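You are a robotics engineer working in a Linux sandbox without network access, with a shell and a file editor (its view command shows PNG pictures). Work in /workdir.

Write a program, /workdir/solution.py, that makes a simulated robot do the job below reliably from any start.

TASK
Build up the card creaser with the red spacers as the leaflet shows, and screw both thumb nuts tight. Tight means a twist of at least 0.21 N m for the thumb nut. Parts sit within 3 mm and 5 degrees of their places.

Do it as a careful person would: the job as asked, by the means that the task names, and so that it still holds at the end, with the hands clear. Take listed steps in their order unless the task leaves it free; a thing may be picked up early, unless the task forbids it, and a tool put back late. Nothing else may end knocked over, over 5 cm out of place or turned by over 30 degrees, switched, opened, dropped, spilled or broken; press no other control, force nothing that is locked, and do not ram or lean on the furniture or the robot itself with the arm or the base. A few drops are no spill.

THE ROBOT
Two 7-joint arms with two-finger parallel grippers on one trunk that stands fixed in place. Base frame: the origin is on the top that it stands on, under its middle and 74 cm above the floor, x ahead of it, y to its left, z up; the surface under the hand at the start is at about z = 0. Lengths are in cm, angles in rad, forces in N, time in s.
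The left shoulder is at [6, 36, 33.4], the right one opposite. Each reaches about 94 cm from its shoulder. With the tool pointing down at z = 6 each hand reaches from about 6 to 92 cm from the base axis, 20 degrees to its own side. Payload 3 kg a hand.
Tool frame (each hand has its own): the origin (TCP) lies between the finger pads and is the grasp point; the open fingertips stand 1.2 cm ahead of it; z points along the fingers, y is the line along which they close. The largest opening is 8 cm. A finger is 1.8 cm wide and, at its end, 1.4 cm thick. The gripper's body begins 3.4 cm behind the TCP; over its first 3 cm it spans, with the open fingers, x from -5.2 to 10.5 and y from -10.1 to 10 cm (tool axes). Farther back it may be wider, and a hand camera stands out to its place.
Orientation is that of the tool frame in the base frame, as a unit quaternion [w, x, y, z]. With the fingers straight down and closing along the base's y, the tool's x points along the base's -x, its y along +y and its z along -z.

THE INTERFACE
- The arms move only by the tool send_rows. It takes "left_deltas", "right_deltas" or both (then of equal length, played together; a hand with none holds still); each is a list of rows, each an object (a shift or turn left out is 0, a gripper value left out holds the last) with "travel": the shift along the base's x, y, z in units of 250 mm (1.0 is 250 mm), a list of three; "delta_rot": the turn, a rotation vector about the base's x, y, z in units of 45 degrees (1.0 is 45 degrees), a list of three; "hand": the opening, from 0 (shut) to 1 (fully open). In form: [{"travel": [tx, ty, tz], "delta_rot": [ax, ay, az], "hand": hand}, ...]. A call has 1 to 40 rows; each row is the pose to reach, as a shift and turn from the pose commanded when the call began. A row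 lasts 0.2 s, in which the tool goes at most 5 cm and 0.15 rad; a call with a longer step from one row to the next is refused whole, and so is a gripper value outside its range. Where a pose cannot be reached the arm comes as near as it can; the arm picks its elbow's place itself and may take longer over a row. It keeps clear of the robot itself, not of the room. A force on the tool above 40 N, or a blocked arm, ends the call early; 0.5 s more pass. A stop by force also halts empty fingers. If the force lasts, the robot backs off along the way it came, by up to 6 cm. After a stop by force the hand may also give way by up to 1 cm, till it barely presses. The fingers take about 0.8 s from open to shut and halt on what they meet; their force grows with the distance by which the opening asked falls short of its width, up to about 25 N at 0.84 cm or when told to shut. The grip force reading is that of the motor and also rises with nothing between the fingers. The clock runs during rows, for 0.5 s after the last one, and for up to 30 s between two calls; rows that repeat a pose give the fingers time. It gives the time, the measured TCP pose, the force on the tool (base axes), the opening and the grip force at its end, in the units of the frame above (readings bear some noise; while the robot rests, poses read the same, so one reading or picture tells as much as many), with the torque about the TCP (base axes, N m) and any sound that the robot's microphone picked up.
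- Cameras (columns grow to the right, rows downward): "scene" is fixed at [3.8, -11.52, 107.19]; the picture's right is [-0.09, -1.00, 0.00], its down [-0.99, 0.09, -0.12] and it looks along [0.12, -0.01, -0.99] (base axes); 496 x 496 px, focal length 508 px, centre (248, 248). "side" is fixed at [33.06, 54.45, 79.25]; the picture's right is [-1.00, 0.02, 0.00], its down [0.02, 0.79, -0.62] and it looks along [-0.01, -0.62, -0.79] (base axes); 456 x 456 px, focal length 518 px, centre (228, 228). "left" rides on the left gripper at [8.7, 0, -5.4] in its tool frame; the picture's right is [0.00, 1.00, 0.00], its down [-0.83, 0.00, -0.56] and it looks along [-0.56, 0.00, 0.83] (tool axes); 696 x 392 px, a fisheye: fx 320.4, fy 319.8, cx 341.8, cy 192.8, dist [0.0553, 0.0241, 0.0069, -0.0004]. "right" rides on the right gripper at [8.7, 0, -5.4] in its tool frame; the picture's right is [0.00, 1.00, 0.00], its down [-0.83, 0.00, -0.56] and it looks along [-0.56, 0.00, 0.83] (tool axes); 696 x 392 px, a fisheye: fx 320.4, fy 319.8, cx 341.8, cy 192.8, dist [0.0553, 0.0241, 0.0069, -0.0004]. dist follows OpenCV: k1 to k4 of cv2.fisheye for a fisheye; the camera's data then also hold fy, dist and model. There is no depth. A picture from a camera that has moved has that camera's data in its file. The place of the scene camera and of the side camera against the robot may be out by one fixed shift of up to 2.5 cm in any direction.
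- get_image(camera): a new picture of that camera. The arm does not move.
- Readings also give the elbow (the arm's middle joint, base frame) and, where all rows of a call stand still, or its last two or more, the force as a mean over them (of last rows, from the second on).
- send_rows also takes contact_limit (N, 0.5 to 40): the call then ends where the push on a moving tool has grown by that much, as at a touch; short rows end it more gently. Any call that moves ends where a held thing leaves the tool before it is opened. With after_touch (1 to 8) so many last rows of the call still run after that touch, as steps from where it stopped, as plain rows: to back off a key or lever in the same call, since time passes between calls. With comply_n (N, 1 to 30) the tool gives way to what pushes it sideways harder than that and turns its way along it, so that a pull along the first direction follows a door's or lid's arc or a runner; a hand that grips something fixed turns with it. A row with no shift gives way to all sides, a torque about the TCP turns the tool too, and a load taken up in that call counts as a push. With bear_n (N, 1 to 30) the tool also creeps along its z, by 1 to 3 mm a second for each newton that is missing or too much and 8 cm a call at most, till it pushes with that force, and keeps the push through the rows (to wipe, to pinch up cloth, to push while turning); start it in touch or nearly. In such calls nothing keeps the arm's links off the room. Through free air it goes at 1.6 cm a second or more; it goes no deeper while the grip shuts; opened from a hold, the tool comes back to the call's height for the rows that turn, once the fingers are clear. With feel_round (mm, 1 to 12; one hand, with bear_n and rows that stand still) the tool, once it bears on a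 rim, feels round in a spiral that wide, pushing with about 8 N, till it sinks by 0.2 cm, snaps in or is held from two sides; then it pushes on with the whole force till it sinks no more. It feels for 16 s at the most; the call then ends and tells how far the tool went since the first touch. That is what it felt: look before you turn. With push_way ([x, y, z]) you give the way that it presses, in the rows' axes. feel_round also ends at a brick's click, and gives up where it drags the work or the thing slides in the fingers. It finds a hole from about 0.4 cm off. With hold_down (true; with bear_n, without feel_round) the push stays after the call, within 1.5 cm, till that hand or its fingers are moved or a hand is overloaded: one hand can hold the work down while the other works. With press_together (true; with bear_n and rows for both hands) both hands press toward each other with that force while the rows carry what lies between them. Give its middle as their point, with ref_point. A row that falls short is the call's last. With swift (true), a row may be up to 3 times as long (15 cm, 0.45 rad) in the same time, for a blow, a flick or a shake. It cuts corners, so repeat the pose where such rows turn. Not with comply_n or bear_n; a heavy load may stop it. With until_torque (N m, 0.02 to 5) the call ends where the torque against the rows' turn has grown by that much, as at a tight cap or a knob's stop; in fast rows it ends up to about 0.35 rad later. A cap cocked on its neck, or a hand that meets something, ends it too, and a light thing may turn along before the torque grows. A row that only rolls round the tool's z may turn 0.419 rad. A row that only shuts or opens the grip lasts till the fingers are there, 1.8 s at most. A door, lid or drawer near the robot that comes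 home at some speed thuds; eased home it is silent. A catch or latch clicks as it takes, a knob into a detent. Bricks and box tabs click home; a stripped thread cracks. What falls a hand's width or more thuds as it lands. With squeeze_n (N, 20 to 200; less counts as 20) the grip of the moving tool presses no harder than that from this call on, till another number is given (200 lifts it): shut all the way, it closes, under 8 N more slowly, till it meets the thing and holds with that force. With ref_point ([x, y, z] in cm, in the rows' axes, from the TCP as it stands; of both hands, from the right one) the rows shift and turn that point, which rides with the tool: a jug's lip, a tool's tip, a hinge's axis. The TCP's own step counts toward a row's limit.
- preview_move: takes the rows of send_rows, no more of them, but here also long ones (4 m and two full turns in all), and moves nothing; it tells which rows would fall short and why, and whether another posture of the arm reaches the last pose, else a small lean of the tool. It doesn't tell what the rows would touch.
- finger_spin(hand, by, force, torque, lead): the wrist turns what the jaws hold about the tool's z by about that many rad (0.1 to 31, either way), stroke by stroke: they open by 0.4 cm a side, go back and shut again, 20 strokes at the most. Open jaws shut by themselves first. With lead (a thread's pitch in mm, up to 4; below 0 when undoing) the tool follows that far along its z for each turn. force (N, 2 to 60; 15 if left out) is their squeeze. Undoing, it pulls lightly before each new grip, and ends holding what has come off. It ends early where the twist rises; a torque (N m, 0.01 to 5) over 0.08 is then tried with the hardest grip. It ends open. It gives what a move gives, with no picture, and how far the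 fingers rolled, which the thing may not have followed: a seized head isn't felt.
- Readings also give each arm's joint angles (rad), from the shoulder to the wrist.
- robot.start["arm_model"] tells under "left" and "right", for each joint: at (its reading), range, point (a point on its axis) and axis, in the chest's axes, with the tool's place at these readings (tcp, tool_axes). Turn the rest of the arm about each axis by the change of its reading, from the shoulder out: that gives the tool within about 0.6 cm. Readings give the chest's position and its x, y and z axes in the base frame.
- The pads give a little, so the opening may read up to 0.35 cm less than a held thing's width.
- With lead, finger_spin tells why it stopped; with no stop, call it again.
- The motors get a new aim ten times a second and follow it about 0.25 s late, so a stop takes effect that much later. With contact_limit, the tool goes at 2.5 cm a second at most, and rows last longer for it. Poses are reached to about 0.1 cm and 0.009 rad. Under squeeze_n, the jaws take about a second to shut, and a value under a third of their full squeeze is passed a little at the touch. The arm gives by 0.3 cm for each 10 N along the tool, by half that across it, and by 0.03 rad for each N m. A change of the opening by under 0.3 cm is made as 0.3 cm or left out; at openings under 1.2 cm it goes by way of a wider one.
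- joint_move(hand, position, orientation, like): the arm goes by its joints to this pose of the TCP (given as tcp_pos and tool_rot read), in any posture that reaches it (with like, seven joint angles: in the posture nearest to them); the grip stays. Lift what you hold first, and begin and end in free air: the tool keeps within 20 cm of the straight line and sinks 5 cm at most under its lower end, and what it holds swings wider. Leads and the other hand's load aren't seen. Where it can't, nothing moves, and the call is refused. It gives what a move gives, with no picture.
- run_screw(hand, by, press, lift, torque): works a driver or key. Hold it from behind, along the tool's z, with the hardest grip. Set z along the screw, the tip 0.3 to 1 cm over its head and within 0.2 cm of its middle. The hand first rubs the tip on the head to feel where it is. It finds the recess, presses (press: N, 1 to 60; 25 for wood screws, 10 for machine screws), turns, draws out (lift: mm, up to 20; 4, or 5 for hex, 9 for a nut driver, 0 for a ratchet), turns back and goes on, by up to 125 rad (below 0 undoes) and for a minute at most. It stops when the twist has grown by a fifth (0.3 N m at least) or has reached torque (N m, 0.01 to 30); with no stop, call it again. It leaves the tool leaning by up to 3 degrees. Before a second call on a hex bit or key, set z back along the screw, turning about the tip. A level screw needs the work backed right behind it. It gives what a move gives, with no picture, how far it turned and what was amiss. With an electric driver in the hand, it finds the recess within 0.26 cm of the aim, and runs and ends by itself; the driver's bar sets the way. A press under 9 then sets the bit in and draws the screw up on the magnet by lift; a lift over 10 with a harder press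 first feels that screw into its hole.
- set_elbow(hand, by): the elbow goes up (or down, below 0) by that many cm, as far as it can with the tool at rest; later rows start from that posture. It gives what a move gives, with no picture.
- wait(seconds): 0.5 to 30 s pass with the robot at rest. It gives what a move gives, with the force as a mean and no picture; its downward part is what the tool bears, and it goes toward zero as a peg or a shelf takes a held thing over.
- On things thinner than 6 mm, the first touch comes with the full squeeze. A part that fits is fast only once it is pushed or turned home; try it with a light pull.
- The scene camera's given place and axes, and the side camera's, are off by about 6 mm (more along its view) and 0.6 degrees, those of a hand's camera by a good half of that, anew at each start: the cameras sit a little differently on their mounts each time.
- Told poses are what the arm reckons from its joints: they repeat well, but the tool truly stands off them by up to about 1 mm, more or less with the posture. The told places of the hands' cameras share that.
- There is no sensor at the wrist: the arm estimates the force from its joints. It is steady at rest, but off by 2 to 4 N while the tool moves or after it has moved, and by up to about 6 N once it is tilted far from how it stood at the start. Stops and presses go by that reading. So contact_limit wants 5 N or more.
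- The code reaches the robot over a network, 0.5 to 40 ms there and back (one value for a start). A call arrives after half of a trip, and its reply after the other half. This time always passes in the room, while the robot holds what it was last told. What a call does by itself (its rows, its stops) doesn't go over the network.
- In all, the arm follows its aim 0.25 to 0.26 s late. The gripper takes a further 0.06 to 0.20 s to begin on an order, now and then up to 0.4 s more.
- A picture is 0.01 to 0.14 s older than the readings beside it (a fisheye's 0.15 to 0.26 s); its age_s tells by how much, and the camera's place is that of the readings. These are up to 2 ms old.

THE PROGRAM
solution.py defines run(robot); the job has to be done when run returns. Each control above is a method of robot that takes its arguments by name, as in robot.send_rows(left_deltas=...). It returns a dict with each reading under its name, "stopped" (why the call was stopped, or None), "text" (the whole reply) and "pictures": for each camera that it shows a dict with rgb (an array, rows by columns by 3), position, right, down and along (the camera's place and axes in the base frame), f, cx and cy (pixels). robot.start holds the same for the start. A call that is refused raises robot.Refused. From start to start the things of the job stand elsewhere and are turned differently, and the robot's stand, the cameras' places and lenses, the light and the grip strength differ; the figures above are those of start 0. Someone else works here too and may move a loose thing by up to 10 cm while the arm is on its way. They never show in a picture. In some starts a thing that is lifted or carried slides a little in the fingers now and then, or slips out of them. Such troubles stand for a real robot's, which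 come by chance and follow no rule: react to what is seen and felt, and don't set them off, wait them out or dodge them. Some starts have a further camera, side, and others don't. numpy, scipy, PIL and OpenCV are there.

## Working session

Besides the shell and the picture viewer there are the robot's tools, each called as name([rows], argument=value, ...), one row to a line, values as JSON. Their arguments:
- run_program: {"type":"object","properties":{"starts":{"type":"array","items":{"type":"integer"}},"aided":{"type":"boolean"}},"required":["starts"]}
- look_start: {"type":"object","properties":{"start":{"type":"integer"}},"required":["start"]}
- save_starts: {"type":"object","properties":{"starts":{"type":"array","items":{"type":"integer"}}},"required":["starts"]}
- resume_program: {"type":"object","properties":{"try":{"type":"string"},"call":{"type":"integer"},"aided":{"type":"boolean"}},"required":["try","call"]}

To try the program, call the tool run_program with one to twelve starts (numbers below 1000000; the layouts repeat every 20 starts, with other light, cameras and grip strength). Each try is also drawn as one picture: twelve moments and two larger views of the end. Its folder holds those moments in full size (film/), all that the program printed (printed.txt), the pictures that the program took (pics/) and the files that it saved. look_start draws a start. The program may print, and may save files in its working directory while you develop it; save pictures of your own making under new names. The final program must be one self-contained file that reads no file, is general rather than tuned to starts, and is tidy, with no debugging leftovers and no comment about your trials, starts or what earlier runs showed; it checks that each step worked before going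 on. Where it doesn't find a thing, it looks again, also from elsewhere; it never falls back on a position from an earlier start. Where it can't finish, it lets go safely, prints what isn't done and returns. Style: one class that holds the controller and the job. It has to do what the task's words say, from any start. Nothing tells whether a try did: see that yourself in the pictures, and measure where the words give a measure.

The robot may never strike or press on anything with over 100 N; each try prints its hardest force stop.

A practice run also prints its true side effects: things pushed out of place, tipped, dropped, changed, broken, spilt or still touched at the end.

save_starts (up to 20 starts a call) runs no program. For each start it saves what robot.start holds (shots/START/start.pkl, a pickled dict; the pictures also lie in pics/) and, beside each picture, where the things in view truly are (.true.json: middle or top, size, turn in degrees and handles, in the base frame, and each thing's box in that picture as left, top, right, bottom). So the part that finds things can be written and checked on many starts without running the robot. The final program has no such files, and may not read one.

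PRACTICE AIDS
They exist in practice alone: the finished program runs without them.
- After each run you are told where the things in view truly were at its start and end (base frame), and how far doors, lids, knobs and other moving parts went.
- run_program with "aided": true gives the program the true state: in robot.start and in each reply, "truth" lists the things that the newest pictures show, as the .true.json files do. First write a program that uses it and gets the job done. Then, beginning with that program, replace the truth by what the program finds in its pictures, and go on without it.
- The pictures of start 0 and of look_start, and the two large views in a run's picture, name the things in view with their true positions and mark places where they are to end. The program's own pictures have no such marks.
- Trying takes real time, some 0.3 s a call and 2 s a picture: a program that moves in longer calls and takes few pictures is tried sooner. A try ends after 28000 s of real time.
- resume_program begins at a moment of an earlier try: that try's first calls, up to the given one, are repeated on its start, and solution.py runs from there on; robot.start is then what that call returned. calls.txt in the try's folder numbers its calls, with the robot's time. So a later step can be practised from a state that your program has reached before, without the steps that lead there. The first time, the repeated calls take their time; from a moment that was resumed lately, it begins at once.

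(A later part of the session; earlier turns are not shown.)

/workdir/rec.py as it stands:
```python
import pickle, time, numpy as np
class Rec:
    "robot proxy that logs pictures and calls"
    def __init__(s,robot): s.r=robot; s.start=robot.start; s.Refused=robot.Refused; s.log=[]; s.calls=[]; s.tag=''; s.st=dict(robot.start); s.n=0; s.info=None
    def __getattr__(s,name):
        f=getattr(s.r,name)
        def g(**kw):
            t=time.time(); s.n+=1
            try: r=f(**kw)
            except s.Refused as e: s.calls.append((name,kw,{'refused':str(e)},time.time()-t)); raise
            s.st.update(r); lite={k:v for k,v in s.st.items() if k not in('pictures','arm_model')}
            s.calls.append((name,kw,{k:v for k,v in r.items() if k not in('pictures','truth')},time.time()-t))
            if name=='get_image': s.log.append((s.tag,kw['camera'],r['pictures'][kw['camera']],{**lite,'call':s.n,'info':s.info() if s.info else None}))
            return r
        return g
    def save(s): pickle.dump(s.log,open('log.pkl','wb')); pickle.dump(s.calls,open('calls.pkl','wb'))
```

```bash
cd /workdir; cat src/30_plan.py src/35_survey.py
```

```text
    # ---------------------------------------------------------------- planning

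    @staticmethod
    def part_balls(part):
        """Small balls that line a part's skin."""
        shape = KINDS[part.kind]
        if part.kind == "bridge":
            rim = [(x, y) for x in np.linspace(-1, 1, 12) * (shape.reach - 0.4) for y in (-1.1, 0, 1.1)]
        else:
            angles = np.linspace(0, 2 * np.pi, int(8 * shape.radius), endpoint=False)
            rim = (shape.radius - 0.4) * np.c_[np.cos(angles), np.sin(angles)]
        levels = np.linspace(1, -1, int(shape.height / 1.1) + 1) * (shape.height / 2 - 0.4)
        points = np.array([(x, y, z) for x, y in rim for z in levels]) @ part.axes.T + part.centre
        return np.c_[points, np.full(len(points), 0.5)]

    def room_balls(self, without=None, finished=False):
        """Balls that cover the leaflet, the loose parts and the creaser, as it is or as it will be when finished."""
        if self.leaflet is None:
            return np.zeros((0, 4))
        sheet = [(LEAFLET.lean * z + 0.5, y, z) for z in np.linspace(0.5, LEAFLET.height, 12)
                 for y in np.linspace(-1, 1, 19) * LEAFLET.half_width]
        plate = [(x, y, 0.3) for x in np.linspace(-1, 1, 10) * (PLATE[0] - 0.4)
                 for y in np.linspace(-1, 1, 15) * (PLATE[1] - 0.4)]
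        plate += [(x, side * y, -0.4) for side in (1, -1) for x in (-0.8, 0, 0.8) for y in (8.0, 8.7, 9.4)]
        shafts = [self.shaft(side) + z * UP for side in (0, 1) for z in np.arange(SHAFT_TIP - PLATE[2] - 0.7, 0, -0.8)]
        groups = [(sheet @ self.leaflet.axes.T + self.leaflet.foot, 1.3),
                  (plate @ self.base.axes.T + self.base.centre, 0.5), (np.array(shafts), 0.8)]
        parts = [part for part in self.parts if part is not without]
        parts += [seat for seat in self.seats if seat.filled or finished]
        return np.vstack([np.c_[points, np.full(len(points), radius)] for points, radius in groups]
                         + [self.part_balls(part) for part in parts])

    def load_boxes(self, hand):
        """What a hand holds, as a box in its tool frame."""
        if self.held is None or self.held.hand != hand:
            return []
        balls = self.part_balls(self.held)
        return [np.c_[balls[:, :3].min(0) - 0.5, balls[:, :3].max(0) + 0.5].ravel()]

    def lay_out_seats(self):
        """Lists the places of all parts on the shafts, in the leaflet's order."""
        height = 0.0
        for kinds in STEPS:
            for side, kind in enumerate(kinds):
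                sides = (side,) if len(kinds) == 2 else (0, 1)
                foot = np.mean([self.shaft(k) for k in sides], 0) + height * UP
                self.seats.append(Record(kind=kind, sides=sides, centre=foot + KINDS[kind].height / 2 * UP,
                                         axes=self.base.axes @ self.turn(UP, np.pi / 2), filled=False))
            height += KINDS[kinds[0]].height

    def fitting_axes(self, hand):
        """The tool over a shaft: its jaws close across the row of shafts, its camera is on the arm's own side."""
        yaw = self.heading(self.base.axes[:, 0])
        return self.tool_axes((yaw + np.pi / 2) % np.pi - np.pi / 2 - SIDE[hand] * np.pi / 2)

    def serves(self, hand, side):
        """Whether a hand can work on a shaft with room to spare."""
        places = self.shaft(side) * [1, 1, 0] + np.outer([SHAFT_TIP - 3, SHAFT_TIP + 6.5], UP)
        joints, reached = self.inverse(hand, places, np.array([self.fitting_axes(hand)] * 2))
        low, high = np.transpose(self.arms[hand]["range"])
        return reached.all() and np.minimum(joints - low, high - joints).min() > 0.1

    def fitters(self, sides=(0, 1)):
        """The hands that serve all of the given shafts."""
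        return [hand for hand in SIDE if all((hand, side) in self.aims for side in sides)]

    @classmethod
    def least_height(cls, tilt):
        """How low the TCP may go with fingertips and gripper clear of the table."""
        return max(PAD.ahead * np.cos(tilt) + PAD.half_width * abs(np.sin(tilt)) + 0.15,
                   0.5 - (CORNERS @ cls.tool_axes(0, tilt)[2]).min())

    @staticmethod
    def level_tilt(held):
        """The tool's tilt at which a held part stands upright."""
        return np.arctan(-held.axes[0, 2] / held.axes[2, 2])

    def grip_choices(self, part, tilts, fine):
        """Ways to take a part, as low as the table allows: for each the TCP, the tool's yaw and its tilt."""
        shape = KINDS[part.kind]
        if not self.upright(part):
            return [(part.centre - np.sign(tilt) * max(0, shape.height / 2 - 1.1) * self.tool_axes(yaw)[:, 0]
                     + max(0, self.least_height(tilt) - shape.radius) * UP, yaw, tilt)
                    for yaw in self.heading(part.axes[:, 2]) + np.array([0, np.pi]) for tilt in RIGHTING_TILTS]
        yaws, shifts = np.linspace(0, 2 * np.pi, 48 if fine else 24, endpoint=False), [0, 0.45, -0.45] if fine else [0]
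        if part.kind == "bridge":
            yaws = self.heading(part.axes[:, 0]) + np.array([0, np.pi])
            shifts = [0, -1.5, 1.5, -3, 3] if len(tilts) > 1 else [0]
        foot = part.centre - shape.height / 2 * UP
        choices = []
        for tilt, shift, lift in product(tilts, shifts, [0, 0.25, 0.5] if fine else [0]):
            sine, cosine = np.sin(tilt), np.cos(tilt)
            height = lift + max(self.least_height(tilt), shape.grip)
            off = 0 if part.kind == "bridge" else shift
            depth = min((PAD.ahead - off * sine) / cosine,
                        (PAD.half_width + np.sign(tilt) * off * cosine) / max(abs(sine), 1e-6))
            if shape.height - (height - depth) > PAD.least_overlap:
                choices += [(foot + [shift * np.cos(yaw), shift * np.sin(yaw), height], yaw, tilt) for yaw in yaws]
        return choices

    def workable(self, hand, choices, opening, balls, swing=0.0):
        """Those of the choices that a hand reaches without touching anything, the best first."""
        places, yaws, tilts = map(np.array, zip(*choices))
        axes = self.tool_axes(yaws, tilts)
        backs = places - APPROACH * axes[:, :, 2]
        parked = self.parked[self.other(hand)] + [0, 0, 0, 1.5]
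        near = np.vstack([balls, self.trunk_balls(hand), parked])
        near = near[np.linalg.norm(near[:, :3] - places.mean(0), axis=1) - near[:, 3] < 24]
        keep, gaps = np.arange(len(places)), np.full(len(places), np.inf)
        for share in (0, 0.25, 0.6, 1):
            stops = places[keep] + share * (backs - places)[keep]
            gaps[keep] = np.minimum(gaps[keep], self.hand_gap(stops, axes[keep], opening, near))
            keep = np.flatnonzero(gaps > 0)
            if not len(keep):
                return []
        low, reached_low = self.inverse(hand, places[keep], axes[keep], swing)
        high, reached_high = self.inverse(hand, backs[keep], axes[keep], start=low)
        tall = np.vstack([balls[balls[:, 2] + balls[:, 3] > 3], self.trunk_balls(hand, 0.5), parked])
        gaps = np.minimum.reduce([gaps[keep], self.arm_gap(hand, low, tall), self.arm_gap(hand, high, tall)])
        limits = np.array(self.arms[hand]["range"])
        slack = np.abs(np.array([low, high])[..., None] - limits).min((0, 2, 3))
        scores = (np.minimum(gaps, 1.5) + 3 * np.minimum(slack, 0.3) - 0.8 * np.abs(tilts[keep])
                  - 0.08 * np.abs(high[:, 6] + 0.6) - 0.1 * np.linalg.norm(places[keep, :2] - places[:, :2].mean(0), axis=1))
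        return [Record(hand=hand, place=places[k], axes=axes[k], yaw=yaws[k], tilt=tilts[k], opening=opening,
                       joints=high[n], gap=gaps[n], score=scores[n])
                for n in np.argsort(-scores) if gaps[n] > 0 and reached_low[n] and reached_high[n] for k in [keep[n]]]

    def grips(self, part, hands, tilts=(0.0,), fine=False, swing=0.0, finished=False):
        """Workable grips on a part, the best first, leaving out any like those that the robot turned down."""
        balls = self.room_balls(without=part, finished=finished)
        choices = self.grip_choices(part, tilts, fine)
        grips = [grip for hand in hands
                 for grip in self.workable(hand, choices, 2 * KINDS[part.kind].radius + JAW_PLAY, balls, swing)]
        return sorted((grip for grip in grips if not self.like_turned_down(grip)), key=lambda grip: -grip.score)

    def like_turned_down(self, grip):
        return any(grip.hand == bad.hand and np.linalg.norm(grip.place - bad.place) < 1
                   and np.abs(grip.axes - bad.axes).max() < 0.2 and abs(grip.joints[2] - bad.joints[2]) < 0.2
                   for bad in self.turned_down)

    def ready(self, part, finished=False):
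        """Whether a part can be taken from straight above by a hand that serves both shafts."""
        return self.upright(part) and bool(self.grips(part, self.fitters(), finished=finished))

    def awkward_grip(self, part, finished=False):
        """The best grip by either hand, sought ever more widely: leant, off the middle, with the elbow swung out."""
        best = None
        for tilts, fine, swings in [(TILTS, False, [0]), (FINE_TILTS, True, [0]), (TILTS, False, [0.5, -0.5, 1, -1])]:
            for swing in swings:
                for grip in self.grips(part, SIDE, tilts, fine, swing, finished)[:1]:
                    best = grip if best is None or grip.score > best.score else best
            if best is not None and best.gap > 0.5:
                break
        return best

    def open_spot(self):
        """A way to stand the held part on a free spot where it is ready to be fitted, and the part as it will stand."""
        held, shape = self.held, KINDS[self.held.kind]
        balls = self.room_balls()
        solid = np.vstack([balls, self.trunk_balls()])
        solid = solid[solid[:, 2] - solid[:, 3] < 12]
        spots = self.base.centre[:2] + np.mgrid[-10:24:2, -44:45:2].reshape(2, -1).T
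        room = (np.linalg.norm(spots[:, None] - solid[:, :2], axis=2) - solid[:, 3]).min(1) - shape.reach
        stretch = {hand: np.abs(np.linalg.norm(spots - self.parked[hand][1, :2], axis=1) - 52) for hand in SIDE}
        stretch = np.maximum(np.min([stretch[hand] for hand in self.fitters()], 0), stretch[held.hand])
        worth = (np.minimum(room, 4.5) - 0.3 * np.maximum(stretch - 14, 0)
                 - 0.02 * np.linalg.norm(spots - self.pose(held.hand)[0][:2], axis=1))
        tilt = np.clip(self.level_tilt(held), *TILT_RANGE)
        axes = self.tool_axes(0, tilt)
        height = max(0.4 - (self.part_balls(held)[:, :3] @ axes[2]).min(), self.least_height(tilt))
        offset = (axes @ held.centre) * [1, 1, 0]
        for spot in [spots[k] for k in np.argsort(-worth) if room[k] > 2][:60:2]:
            choices = [(np.r_[spot, height] - self.turn(UP, yaw) @ offset, yaw, tilt) for yaw in np.arange(12) * np.pi / 6]
            for way in self.workable(held.hand, choices, 2 * shape.radius + JAW_PLAY, balls)[:3]:
                moved = Record(kind=held.kind, centre=np.r_[spot, shape.height / 2], axes=self.turn(UP, way.yaw))
                if way.gap > 0.5 and not self.like_turned_down(way) and self.ready(moved, finished=True):
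                    return way, moved
        raise Setback(f"there is no free spot for the {held.kind}")

    # ---------------------------------------------------------------- taking stock

    def look_round(self, posts):
        """Pictures from those of the posts that each hand can get to."""
        views = []
        for hand in sorted(SIDE, key=lambda hand: SIDE[hand] * self.pose(hand)[0][1]):
            self.make_way_for(hand)
            for post in posts:
                try:
                    self.take_post(hand, post)
                except Setback:
                    continue
                views.append(self.look(hand))
        return views

    def find_base(self, views):
        """The creaser's base, turned so that the yellow dot is on its +y side. The cameras' mounts are fitted with it."""
        yaws = np.arange(20) * np.pi / 20
        for place, number in self.peaks(views, "green", PLATE[2], [self.stencil(*PLATE[:2], yaw) for yaw in yaws], 0.3)[:2]:
            for yaw in (yaws[number], yaws[number] - np.pi):
                guess = Record(kind="base", centre=np.r_[place, PLATE[2] / 2], axes=self.turn(UP, yaw))
                base = self.fit(views, guess, [1, 1, 0, 0, 0, 0.1], (8, 5, 3, 2), calibrate=True)
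                dot = base.centre + base.axes @ [DOT.x, SHAFT_Y, PLATE[2] / 2]
                yellow = [self.likeness(self.sample(view.image, self.project(view, dot[None, None])), "yellow").item()
                          for view in views]
                if sorted(yellow)[-2] > 0.5 and np.sort(base.agreement)[-2] > 0.5:
                    return base
        return None

    def take_aim(self, views):
        """Looks at the base from close by, to fit the mounts and to learn where each hand has each shaft."""
        views, sights = list(views), {}
        for hand in sorted(SIDE, key=lambda hand: SIDE[hand] * self.pose(hand)[0][1]):
            self.make_way_for(hand)
            axes = self.fitting_axes(hand)
            stops = [(side, self.shaft(side) * [1, 1, 0] + (SHAFT_TIP + above) * UP, axes)
                     for side in (0, 1) if self.serves(hand, side) for above in (12, 3.8)]
            stops += [(None, self.base.centre * [1, 1, 0] + (SHAFT_TIP + 5.5) * UP, self.turn(UP, quarter * np.pi / 2) @ axes)
                      for quarter in (-1, 1)]
            for side, place, axes in stops:
                try:
                    self.travel(hand, place, axes)
                except Setback:
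                    continue
                views.append(self.look(hand))
                if side is not None and place[2] < SHAFT_TIP + 4:
                    sights[hand, side] = views[-1]
        self.base = self.fit(views, self.base, [1, 1, 0, 0, 0, 0.1], (10, 6, 4, 2, 2), calibrate=True)
        fits = {key: self.fit([view], self.base, [0.1, 0.1, 0.1, 0, 0, 0], (3, 2)) for key, view in sights.items()}
        self.aims = {key: fit.centre - self.base.centre for key, fit in fits.items() if fit.agreement[0] > 0.5}
        if not self.fitters():
            raise Setback("no hand has a good view of both shafts")
        self.lay_out_seats()

    def wanted(self, kind):
        """How many loose parts of a kind there should be."""
        if kind == "short spacer":
            return 2
        return sum(seat.kind == kind and not seat.filled for seat in self.seats)

    def missing(self):
        return [kind for kind in KINDS if kind != "short spacer"
                and sum(part.kind == kind for part in self.parts) < self.wanted(kind)]

    def take_in(self, candidates):
        """Adds the best candidates that are wanted and do not overlap a known part."""
        for part in sorted(candidates, key=lambda part: -part.merit):
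            apart = all(np.linalg.norm((part.centre - known.centre)[:2]) > KINDS[part.kind].radius + KINDS[known.kind].radius - 0.6
                        for known in self.parts)
            if part.merit > LEAST_MERIT and apart and sum(known.kind == part.kind for known in self.parts) < self.wanted(part.kind):
                self.parts.append(part)

    def survey(self):
        """Finds the base, the leaflet and all loose parts, looking from further posts if any is missing."""
        views = []
        for posts in (LOOKOUTS, MORE_LOOKOUTS):
            views += self.look_round(posts)
            if not self.seats:
                self.base = self.find_base(views)
                self.leaflet = self.base and self.find_leaflet(views)
                if self.leaflet is None:
                    continue
                self.take_aim(views)
                self.leaflet = self.find_leaflet(views) or self.leaflet
            self.parts = []
            self.take_in([part for kind in KINDS if self.wanted(kind) for part in self.candidates(views, kind)])
            self.take_in([part for kind in self.missing() if kind != "bridge" for part in self.candidates(views, kind, lying=True)])
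            if not self.missing():
                break
        if not self.seats:
            raise Setback("the base or the leaflet is not to be seen")
        self.in_doubt = False
```

```bash
cd /workdir; cat src/40_job.py; cat dev.py; cat solution.py
```

```text
    # ---------------------------------------------------------------- handling parts

    def approach(self, way):
        """Takes the tool to where it looks at a grip from, or sets a part down from."""
        self.make_way_for(way.hand)
        try:
            self.travel(way.hand, way.place - APPROACH * way.axes[:, 2], way.axes, way.joints)
        except Setback:
            if self.held is None or self.holding():
                self.turned_down.append(way)
            raise

    def lower(self, way, place, axes):
        """Feels its way from there to the table, if the robot agrees, and returns how far it fell short."""
        rows = self.rows(way.hand, [place], axes, step=0.4)
        if "every row is in reach" not in self.call("preview_move", **{way.hand + "_deltas": rows})["text"]:
            self.turned_down.append(way)
            raise Setback(f"the {way.hand} hand cannot get down to {np.round(place)}")
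        for _ in range(2):
            self.move(way.hand, [place], axes, step=0.4, contact_limit=8)
            short = np.linalg.norm(self.pose(way.hand)[0] - place)
            if short < 0.25:
                break
        return short

    def back_off(self, hand):
        place, axes = self.pose(hand)
        self.move(hand, [place - APPROACH * axes[:, 2]], step=1.5)

    def holding(self):
        """Whether the jaws still hold the part that they took."""
        return self.held is not None and abs(self.opening(self.held.hand) - 2 * KINDS[self.held.kind].radius) < 0.5

    def pick(self, part, grip):
        """Takes a part from the table and notes how it sits in the hand."""
        hand = grip.hand
        yaw = 0.1 if part.kind == "bridge" or not self.upright(part) else 0
        self.set_jaws(hand, grip.opening)
        self.approach(grip)
        far = self.look(hand)
        seen = self.seek(far, part, [0.3, 0.3, 0, 0, 0, yaw], [(x, y, 0) for x in (0, 0.5, -0.5) for y in (0, 0.5, -0.5)])
        if seen.merit < 0.5:
            self.in_doubt = True
            raise Setback(f"the {part.kind} is no longer where it was")
        turn = seen.axes @ part.axes.T
        short = self.lower(grip, seen.centre + turn @ (grip.place - part.centre), turn @ grip.axes)
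        self.in_doubt = True
        near = self.look(hand)
        seen = self.fit([far, near], seen, [0.2, 0.2, 0.1, 0, 0, yaw], (6, 3, 2))
        if short > 0.25 or self.merit(near, seen) < 0.3:
            self.back_off(hand)
            raise Setback(f"the {part.kind} is not between the fingers")
        self.set_jaws(hand, 0)
        view = self.look(hand)
        place, axes = self.pose(hand)
        seen.centre = seen.centre - axes[:, 1] * ((seen.centre - place) @ axes[:, 1])
        seen = self.fit([view], seen, [0.1, 0.1, 0, 0, 0, yaw], (6, 3, 2))
        self.held = Record(kind=part.kind, hand=hand, centre=(seen.centre - place) @ axes, axes=axes.T @ seen.axes,
                           agreement=seen.agreement[0])
        if not self.holding():
            self.held = None
            self.set_jaws(hand, grip.opening)
            self.back_off(hand)
            raise Setback(f"the jaws did not close on the {part.kind}")
        self.parts = [other for other in self.parts if other is not part]
        self.in_doubt = False
        self.back_off(hand)

    def inspect_hold(self):
        """Looks whether the held part has slid in the fingers, and notes where it is now."""
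        held = self.held
        view = self.look(held.hand)
        if not self.holding():
            raise Setback(f"the {held.kind} slipped out of the fingers")
        place, axes = self.pose(held.hand)
        expected = Record(kind=held.kind, centre=place + axes @ held.centre, axes=axes @ held.axes)
        seen = self.fit([view], expected, [0, 0.05, 0.1, 0, 0.05, 0], (5, 3, 2), axes)
        slid = np.linalg.norm(seen.centre - expected.centre) > 0.08 or np.abs(seen.axes - expected.axes).max() > 0.03
        if slid or seen.agreement[0] < 0.75 * held.agreement:
            seen = self.seek(view, expected, [0.3, 0.05, 0.3, 0, 0.2, 0],
                             [(x, 0, z) for x in (0, 0.3, -0.3) for z in (0, 0.3, 0.6, -0.3)], axes)
            held.centre, held.axes = (seen.centre - place) @ axes, axes.T @ seen.axes

    def let_go(self):
        held, self.held = self.held, None
        self.set_jaws(held.hand, 2 * KINDS[held.kind].radius + JAW_PLAY)

    def set_down(self):
        """Stands the held part on a free spot."""
        self.inspect_hold()
        way, moved = self.open_spot()
        self.approach(way)
        self.lower(way, way.place, way.axes)
        if not self.holding():
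            raise Setback(f"the {moved.kind} slipped out of the fingers")
        self.let_go()
        self.parts.append(moved)
        self.back_off(way.hand)

    def bring_out(self, part):
        """Moves a part that lies awkwardly to a spot where it can be taken from straight above."""
        grip = self.awkward_grip(part)
        if grip is None:
            raise Setback(f"no hand gets at the {part.kind} at {np.round(part.centre[:2])}")
        self.pick(part, grip)
        self.set_down()

    def clear_round_base(self):
        """Brings out the parts that the growing stacks would shut in."""
        for part in list(self.parts):
            if part.kind != "short spacer" and np.linalg.norm(part.centre - self.base.centre) < 20 and not self.ready(part, True):
                later = self.awkward_grip(part, finished=True)
                if later is None or later.gap < 0.5:
                    now = self.awkward_grip(part)
                    if now is not None and (later is None or now.gap > later.gap + 0.05):
                        self.bring_out(part)

    def fetch(self, seat):
        """Takes a part for a seat from straight above, bringing one out first if need be."""
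        for _ in range(2):
            parts = [part for part in self.parts if part.kind == seat.kind]
            if not parts:
                self.in_doubt = True
                raise Setback(f"no {seat.kind} is to be seen")
            ways = [(part, grip) for part in parts if self.upright(part) for grip in self.grips(part, self.fitters(seat.sides))[:1]]
            if ways:
                return self.pick(*max(ways, key=lambda way: min(way[1].gap, 0.8) - 0.05 * np.linalg.norm(way[0].centre - seat.centre)))
            grips = [self.awkward_grip(part) for part in parts]
            self.bring_out(parts[np.argmax([-np.inf if grip is None else grip.score for grip in grips])])
        raise Setback(f"no {seat.kind} can be taken from above")

    # ---------------------------------------------------------------- building

    def seated_pose(self, seat):
        """The tool's pose with the held part on its seat."""
        held = self.held
        axes = self.fitting_axes(held.hand)
        up = axes @ held.axes[:, 2]
        axes = self.turn(np.cross(up * np.sign(up[2]), UP), 1.0) @ axes
        if seat.kind == "bridge":
            skew = self.heading(seat.axes[:, 0]) - self.heading(axes @ held.axes[:, 0])
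            axes = self.turn(UP, (skew + np.pi / 2) % np.pi - np.pi / 2) @ axes
        return seat.centre + self.aim(held.hand, seat) - axes @ held.centre, axes

    def aim(self, hand, seat):
        return np.mean([self.aims[hand, side] for side in seat.sides], 0)

    def caught(self, hand):
        """Whether the held nut has caught on its thread, by a light pull."""
        place = self.pose(hand)[0]
        return self.move(hand, [place + 0.6 * UP], step=0.06, contact_limit=7) is not None

    def thread_on(self, seat):
        """Lowers the held part onto its shaft as far as the gripper can follow, trying round about if it is blocked."""
        hand = self.held.hand
        foot = seat.centre[2] - KINDS[seat.kind].height / 2
        place, axes = self.seated_pose(seat)
        self.travel(hand, place + (SHAFT_TIP + 2 - foot) * UP, axes)
        for nudge in NUDGES:
            self.inspect_hold()
            if abs(self.level_tilt(self.held)) > (0.04 if seat.kind == "nut" else 0.15):
                raise Setback(f"the {seat.kind} has turned in the fingers")
            place, axes = self.seated_pose(seat)
            place = place + axes[:, :2] @ nudge
            self.settle(hand, place + (SHAFT_TIP + 0.4 - foot) * UP, axes)
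            lowest = SHAFT_TIP + 0.5 + HAND_BOXES[0, 5] + 7 * abs(axes[2, 0])
            self.move(hand, [np.r_[place[:2], max(place[2], lowest)]], step=0.13, contact_limit=6)
            if not self.holding():
                raise Setback(f"the {seat.kind} slipped out of the fingers")
            reached = foot + self.pose(hand)[0][2] - place[2]
            if self.caught(hand) if seat.kind == "nut" else reached < max(foot + 0.4, SHAFT_SHOULDER - 0.5):
                return
            self.move(hand, [place + (SHAFT_TIP + 1 - foot) * UP], step=0.5, contact_limit=15)
        raise Setback(f"the {seat.kind} does not go on its shaft")

    def rise(self, hand):
        """Takes the open hand straight up, clear of the shafts."""
        self.move(hand, [self.pose(hand)[0] * [1, 1, 0] + (SHAFT_TIP + 5) * UP], step=1.5)

    def height_on_shaft(self, hand, seat):
        """How far above its seat a part is seen on the shaft, or None if it is not there."""
        expected = Record(kind=seat.kind, centre=seat.centre + self.aim(hand, seat), axes=seat.axes)
        over = expected.centre * [1, 1, 0] + (SHAFT_TIP + 5) * UP
        views = [self.look(hand)]
        self.travel(hand, over, self.turn(UP, -SIDE[hand] * np.pi / 2) @ self.fitting_axes(hand))
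        views.append(self.look(hand))
        seen = self.fit(views, expected, [0.1, 0.1, 0.2, 0, 0, 0], (6, 3, 2))
        return seen.centre[2] - expected.centre[2] if max(self.merit(view, seen) for view in views) > 0.4 else None

    def tighten(self, hand, seat):
        """Runs a nut down its thread until the twist rises, and then leans on it once more."""
        for _ in range(5):
            reply = self.call("finger_spin", hand=hand, by=16, lead=THREAD.pitch_mm, torque=THREAD.twist)
            if reply["stopped"]:
                break
        self.call("finger_spin", hand=hand, by=3, lead=THREAD.pitch_mm, torque=THREAD.last_twist)

    def fill(self, seat):
        """Puts a part on its seat and makes sure that it is there."""
        self.fetch(seat)
        hand = self.held.hand
        self.thread_on(seat)
        if seat.kind == "nut":
            self.tighten(hand, seat)
        self.let_go()
        self.rise(hand)
        height = self.height_on_shaft(hand, seat)
        if height is None or abs(height) > 0.3:
            self.in_doubt = True
            raise Setback(f"the {seat.kind} is not on its seat")
        seat.filled = True

    def recover(self):
        """Frees the hand after a setback: a part that is still held is stood on the table."""
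        if self.held is None:
            return
        self.call("wait", seconds=1)
        if self.holding():
            self.set_down()
        else:
            self.in_doubt = True
            self.let_go()

    def build(self):
        setbacks = 0
        while setbacks < TRIES and not (self.seats and self.seats[-1].filled):
            try:
                self.recover()
                if self.in_doubt:
                    self.park()
                    self.survey()
                    self.clear_round_base()
                self.fill(next(seat for seat in self.seats if not seat.filled))
                setbacks = 0
            except Setback as setback:
                print(f"Setback: {setback}.")
                setbacks += 1
        try:
            self.recover()
            self.park()
        except Setback as setback:
            print(f"Setback: {setback}.")
        undone = [seat.kind for seat in self.seats if not seat.filled]
        if undone or not self.seats:
            print("Not done:", ", ".join(undone) or "anything")
        else:
            print("The creaser is built and both nuts are tight.")


def run(robot):
    CreaserBuilder(robot).build()
import sys,time,pickle,inspect,traceback,builtins
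sys.path.insert(0,'/workdir')
import core
from core import *
from rec import Rec
np.set_printoptions(precision=2,suppress=True,linewidth=200)
TRACE=['survey','take_aim','pick','set_down','bring_out','thread_on','inspect_hold','tighten','height_on_shaft','caught','lower','settle','recover','clear_round_base']
class Dev(CreaserBuilder):
    def __init__(s,robot):
        s.rec=Rec(robot); super().__init__(s.rec); s.lines=[]; s.t0=time.time(); s.fits=[]
        s.rec.info=lambda:dict(mounts=dict(s.mounts),base=s.base,held=s.held and Record(**vars(s.held)),aims=dict(s.aims),seat=sum(x.filled for x in s.seats))
    def say(s,*a): s.lines.append(f"[{s.rec.n} t{s.state['t']:.0f} r{time.time()-s.t0:.0f}] "+' '.join(str(x) for x in a))
    def look(s,hand):
        s.rec.tag=inspect.stack()[1].function; v=super().look(hand); v.n=len(s.rec.log)-1; return v
    def call(s,control,**k):
        r=super().call(control,**k)
        if r.get('stopped') or control=='finger_spin':
            h=k.get('hand') or [x for x in SIDE if x+'_deltas' in k][0]
            s.say('   ',control,'STOP',str(r.get('stopped'))[:70],s.pose(h)[0],r.get(h+'_force'),r.get('fingers rolled',''),'open',s.opening(h))
        snd=[l for l in r.get('text','').split('\n') if l.startswith(('sound','heard'))]
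        if snd: s.say('    SOUND',snd)
        return r
    def fit(s,views,part,freedom,reaches=(5,3,2),frame=np.eye(3),calibrate=False):
        f=super().fit(views,part,freedom,reaches,frame,calibrate); who=inspect.stack()[1].function
        if who in('pick','inspect_hold','height_on_shaft'):
            s.say('    fit',who,[v.n for v in views],f.centre,'d',(f.centre-part.centre)@frame*10,'rot',np.degrees(Rotation.from_matrix(frame.T@f.axes@part.axes.T@frame).as_rotvec()).round(1),f.agreement)
        return f
    def seek(s,view,part,freedom,shifts,frame=np.eye(3)):
        f=super().seek(view,part,freedom,shifts,frame); who=inspect.stack()[1].function
        s.say('    seek',who,view.n,f.centre,'d',(f.centre-part.centre)@frame*10,'rot',np.degrees(Rotation.from_matrix(frame.T@f.axes@part.axes.T@frame).as_rotvec()).round(1),f.agreement,round(f.merit,2)); return f
    def survey(s):
        super().survey(); s.say('SURVEY',s.base.centre,{k[0][0]+str(k[1]):(v*10).round(1).tolist() for k,v in s.aims.items()},'missing',s.missing(),' '.join(f"{p.kind[:3]}{'' if s.upright(p) else '~'}{p.centre[0]:.1f},{p.centre[1]:.1f}/{p.merit:.2f}" for p in s.parts))
    def pick(s,part,g):
        s.say('PICK',part.kind,part.centre,g.hand,np.degrees([g.yaw,g.tilt]).round(),'gap %.1f'%g.gap); super().pick(part,g); s.say('  held',s.held.centre,'open',s.opening(g.hand))
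    def set_down(s): super().set_down(); s.say('  SETDOWN',s.parts[-1].centre)
    def settle(s,hand,place,axes):
        n=s.rec.n; super().settle(hand,place,axes); s.say('    settle',s.rec.n-n,(s.pose(hand)[0]-place)*10)
    def thread_on(s,seat):
        super().thread_on(seat); s.say('  ON',seat.kind,seat.sides,s.pose(s.held.hand)[0],'err',(s.pose(s.held.hand)[0]-s.seated_pose(seat)[0])*10)
def main(robot,cls=Dev,job=None):
    b=cls(robot)
    def pr(*a): b.say('>>>',*a); builtins.print(f'[{b.rec.n}]',*a)
    core.print=pr
    try: job(b) if job else b.build()
    except Exception: tb=traceback.format_exc(); b.say(tb); builtins.print(tb[-900:])
    open('trace.txt','w').write('\n'.join(b.lines)+'\n'); b.rec.save(); builtins.print('real %.0f s'%(time.time()-b.t0))
import sys; sys.path.insert(0,'/workdir')
import dev
def run(robot): dev.main(robot)
```

```bash
cd /workdir; cat off.py; cat t2.py; cat rec.py; cat prof.py; ls runs; cat t4.py
```

```text
import pickle,glob,numpy as np,cv2,time
from core import *
from PIL import Image
np.set_printoptions(precision=2,suppress=True,linewidth=170)
NAME={'steel collar':'collar','creasing wheel':'wheel','rubber roller':'roller','long spacer':'spacer','short spacer':'short spacer','shaft bridge':'bridge','thumb nut':'nut'}
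class Fake:
    def __init__(s,i): s.start=pickle.load(open(f'/workdir/shots/{i%20}/start.pkl','rb'))
def load(run):
    i=int(run.split('start')[-1]); b=CreaserBuilder(Fake(i)); L=pickle.load(open(f'{run}/log.pkl','rb')); V=[]
    for n,c,p,s in L:
        if c in SIDE: v=b.view_of(c,p); v.tag=n; v.st=s; V.append(v)
    return b,V
def truths(V):
    T=[]
    for v in V:
        for t in v.st.get('truth',[]):
            if not any(u['name']==t['name'] and np.allclose(u['centre'],t['centre'],atol=.5) for u in T): T.append(t)
    return T
def draw(b,v,parts,box=None,k=3):
    im=cv2.resize(v.lens['rgb'],None,fx=k,fy=k,interpolation=cv2.INTER_CUBIC)
    for p in parts:
        m=b.match_edges(v,b.outline(p.kind),p.centre,p.axes,2)
        for P,col,r in((b.project(v,m.points@p.axes.T+p.centre),(255,0,255),18),(m.pixels,(0,255,255),12)):
            for q in P: cv2.circle(im,tuple((((q+.5)*k-.5)*16).astype(int)),r,col,-1,cv2.LINE_AA,4)
    if box is not None:
        c=b.project(v,parts[0].centre).astype(int); x=int(np.clip(c[0]-box[0]//2,0,696-box[0])); y=int(np.clip(c[1]-box[1]//2,0,392-box[1])); im=im[y*k:(y+box[1])*k,x*k:(x+box[0])*k]
    return im
def tile(ims,cols,out='v/a.png'):
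    ims=list(ims)+[np.zeros_like(ims[0])]*(-len(ims)%cols)
    Image.fromarray(np.vstack([np.hstack(ims[i:i+cols]) for i in range(0,len(ims),cols)])).save(out)
SURV=sorted(glob.glob('runs/01[34]_start*'))
def load2(run):
    b,V=load(run); b.mounts=V[-1].st['info']['mounts']; b.base=V[-1].st['info']['base']; return b,V
def zoom(b,v,P,size=(200,150),k=4):
    c=b.project(v,np.array(P,float)).astype(int); x=int(np.clip(c[0]-size[0]//2,0,696-size[0])); y=int(np.clip(c[1]-size[1]//2,0,392-size[1]))
    return cv2.resize(v.lens['rgb'][y:y+size[1],x:x+size[0]],None,fx=k,fy=k,interpolation=cv2.INTER_CUBIC)
from off import *
import sys
R={k:[[],[]] for k in KINDS}
for run in SURV:
    b,V=load(run); t=time.time(); b.mounts,b.base=pickle.load(open(run+'/cal.pkl','rb'))
    S=[v for h in SIDE for v in [v for v in V if v.hand==h and v.tag=='survey'][:3]]
    T=truths(V); b.leaflet=b.find_leaflet(S); lt=[t for t in T if 'leaflet' in t['name']]
    print(run[-7:],b.leaflet.foot,np.degrees(b.heading(b.leaflet.axes[:,0])).round(),round(b.leaflet.score,3),[(t['centre'],t['yaw']+90,t['size']) for t in lt],'%.1f'%(time.time()-t),end=' ')
    for k in KINDS:
        C=b.candidates(S,k); tk=[np.array(t['centre']) for t in T if NAME.get(t['name'])==k]
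        for c in tk:
            m=[p for p in C if np.linalg.norm(p.centre-c)<1]
            if m: R[k][0].append((m[0].merit,np.linalg.norm(m[0].centre-c)))
            else: print('MISS',k,c,end=' ')
        for p in C:
            if all(np.linalg.norm(p.centre-c)>1 for c in tk):
                o=min(T,key=lambda t:np.linalg.norm(p.centre[:2]-t['centre'][:2])); R[k][1].append((round(p.merit,2),run[-2:],p.centre[:2].round().tolist(),o['name'][-6:] if np.linalg.norm(p.centre[:2]-o['centre'][:2])<3 else ''))
    print('%.1f'%(time.time()-t))
for k,(a,f) in R.items():
    a=np.array(a); print(k,len(a),'merit',np.sort(a[:,0])[:5],'err',np.sort(a[:,1])[-4:],'\n   false',[(float(x[0]),*x[1:]) for x in sorted(f,reverse=True)[:5]])
import pickle, time, numpy as np
class Rec:
    "robot proxy that logs pictures and calls"
    def __init__(s,robot): s.r=robot; s.start=robot.start; s.Refused=robot.Refused; s.log=[]; s.calls=[]; s.tag=''; s.st=dict(robot.start); s.n=0; s.info=None
    def __getattr__(s,name):
        f=getattr(s.r,name)
        def g(**kw):
            t=time.time(); s.n+=1
            try: r=f(**kw)
            except s.Refused as e: s.calls.append((name,kw,{'refused':str(e)},time.time()-t)); raise
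            s.st.update(r); lite={k:v for k,v in s.st.items() if k not in('pictures','arm_model')}
            s.calls.append((name,kw,{k:v for k,v in r.items() if k not in('pictures','truth')},time.time()-t))
            if name=='get_image': s.log.append((s.tag,kw['camera'],r['pictures'][kw['camera']],{**lite,'call':s.n,'info':s.info() if s.info else None}))
            return r
        return g
    def save(s): pickle.dump(s.log,open('log.pkl','wb')); pickle.dump(s.calls,open('calls.pkl','wb'))
from off import *
import core,sys,re
def picks(runs):
    "pairs (far, near) of each pick"
    out=[]
    for run in runs:
        b,V=load2(run); T=open(run+'/trace.txt').read().split('\n'); kind=None
        for l in T:
            m=re.search(r'PICK (\w+)',l)
            if m: kind=m.group(1)
            m=re.search(r'fit pick \[(\d+), (\d+)\] \[([^\]]*)\]',l)
            if m:
                c=np.array(m.group(3).split(),float); c[2]=KINDS[kind].height/2; i,j=int(m.group(1)),int(m.group(2)); A=np.eye(3)
                b.state.update(V[j].st)
                if kind=='bridge': A=b.turn(UP,b.heading(b.pose(V[j].hand)[1][:,0]))
                out.append(Record(b=b,kind=kind,views=[V[i],V[j]],V=V,j=j,part=Record(kind=kind,centre=c,axes=A),run=run))
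    return out
def old():
    b,V=load('runs/005_start0'); b.base=b.fit(V,Record(kind='base',centre=np.r_[23.5,-3,.7],axes=np.eye(3)),[1,1,0,0,0,.1],(10,6,4,2,2),calibrate=True)
    W=load('runs/007_start0')[1]; out=[]
    for i,k in((0,'collar'),(6,'roller'),(12,'wheel'),(18,'spacer'),(24,'roller'),(30,'collar'),(42,'nut')):
        b.state.update(W[i+1].st); p=b.pose('left')[0]; t=min((t for t in W[i].st['truth'] if NAME.get(t['name'])==k),key=lambda t:np.linalg.norm(t['centre']-p))
        out.append(Record(b=b,kind=k,views=[W[i]],V=W,j=i+1,part=Record(kind=k,centre=np.array(t['centre'],float),axes=np.eye(3)),run='old'))
        if abs(b.opening('left')-2*KINDS[k].radius)>.5: out[-1].views.append(W[i+1])
    return out
def radial(P,kind):
    "mean offsets (mm, outward in the picture from the part's axis) per ring and per near/far side"
    rows={}
    for p in P:
        if p.kind!=kind: continue
        b=p.b; f=b.fit(p.views,p.part,[.2,.2,.1,0,0,0],(6,3,2)); p.fit=f
        for v,nm in zip(p.views,'FN'):
            o=b.outline(kind); m=b.match_edges(v,o,f.centre,f.axes,3); eye=b.eye(v)[0]-f.centre
            X=m.points; r=np.hypot(X[:,0],X[:,1]); u=np.c_[X[:,:2]/r[:,None],0*r]; px=b.project(v,X+f.centre)
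            d=np.sum((m.pixels-px)*m.across,1); g=np.sum((b.project(v,X+f.centre+.01*u)-px)*m.across,1)/.01
            side=u[:,:2]@eye[:2]/np.linalg.norm(eye[:2])
            for k in range(len(X)): rows.setdefault((round(r[k],2),round(X[k,2],2),'near' if side[k]>.5 else 'far' if side[k]<-.5 else 'side',nm),[]).append((d[k]*np.sign(g[k]),abs(g[k]),m.weight[k]))
        print(p.run[-8:],kind,f.centre,'dz %.2f'%(f.centre[2]-p.part.centre[2]),f.agreement)
    for k in sorted(rows):
        a=np.array(rows[k])
        if len(a)>=8 and (abs(k[1])>KINDS[kind].height/2-.25 or kind=='wheel'): print(k[0],k[1],k[2],k[3],len(a),'px %.2f +-%.2f'%(np.median(a[:,0]),1.48*np.median(abs(a[:,0]-np.median(a[:,0])))),'mm/px %.2f'%(10/np.median(a[:,1])),'w %.2f'%a[:,2].mean())
if __name__=='__main__':
    P=picks(glob.glob('runs/018*'))+old()
    for k in sys.argv[1:]: radial(P,k)
002_start5
003_start0
004_start0
005_start0
005_start3
006_start0
007_start0
008_start0
009_start0
010_start0
011_start0
012_start0
013_start13
013_start4
014_start21
014_start22
014_start25
014_start26
014_start27
014_start28
014_start29
014_start30
014_start31
015_start11
015_start6
015_start7
016_start6
017_start11
017_start6
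017_start7
018_start16
018_start8
018_start9
from off import *
import json,sys
from truth import truth
bases=json.load(open('bases.json'))
def setup(i):
    b=CreaserBuilder(Fake(i)); by=min((-13,-3,7),key=lambda y:abs(y-bases[str(i)][1]))
    b.base=Record(kind='base',centre=np.array([23.5,by,.7]),axes=np.eye(3))
    for t in truth(i):
        c=np.array(t['centre'],float); A=b.turn(UP,np.radians(t['yaw']))
        if 'leaflet' in t['name']: A=A@b.turn(UP,np.pi/2); b.leaflet=Record(foot=c*[1,1,0]-9.2*A[:,0],axes=A)
        else: b.parts.append(Record(kind=NAME[t['name']],centre=c,axes=A))
    if b.leaflet is None: b.leaflet=Record(foot=np.array([48.,0,0]),axes=np.eye(3))
    b.lay_out_seats(); b.aims={(h,s):0 for h in SIDE for s in(0,1) if b.serves(h,s)}
    return b
if __name__=='__main__':
  for i in map(int,sys.argv[1:]):
    b=setup(i); t=time.time(); out=[]
    for p in b.parts:
        if p.kind=='short spacer' or b.ready(p,True): continue
        s=f'{p.kind}{p.centre[:2].round().astype(int).tolist()}'
        if b.ready(p): s+='R'
        g=b.awkward_grip(p,True)
        if g is None or g.gap<.5: s+='!' if g is None else '?'; g=b.awkward_grip(p)
        if g is None: s+='NONE'
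        else:
            s+=f'{g.hand[0]}/t{np.degrees(g.tilt):.0f}/g{g.gap:.1f}'+(f'/sw{g.joints[2]:.1f}' if abs(g.joints[2])>.1 else '')
            b.held=Record(kind=p.kind,hand=g.hand,centre=(p.centre-g.place)@g.axes,axes=g.axes.T@p.axes)
            try: w,m=b.open_spot()
            except Setback: s+='NOSPOT'
        if g is None or g.gap<.8 or '?' in s or '!' in s or 'NOS' in s: out.append(s)
    print(i,len(b.parts),b.base.centre[1],''.join(h[0]+str(s) for h,s in b.aims),' '.join(out),'%.0fs'%(time.time()-t),flush=True)
```

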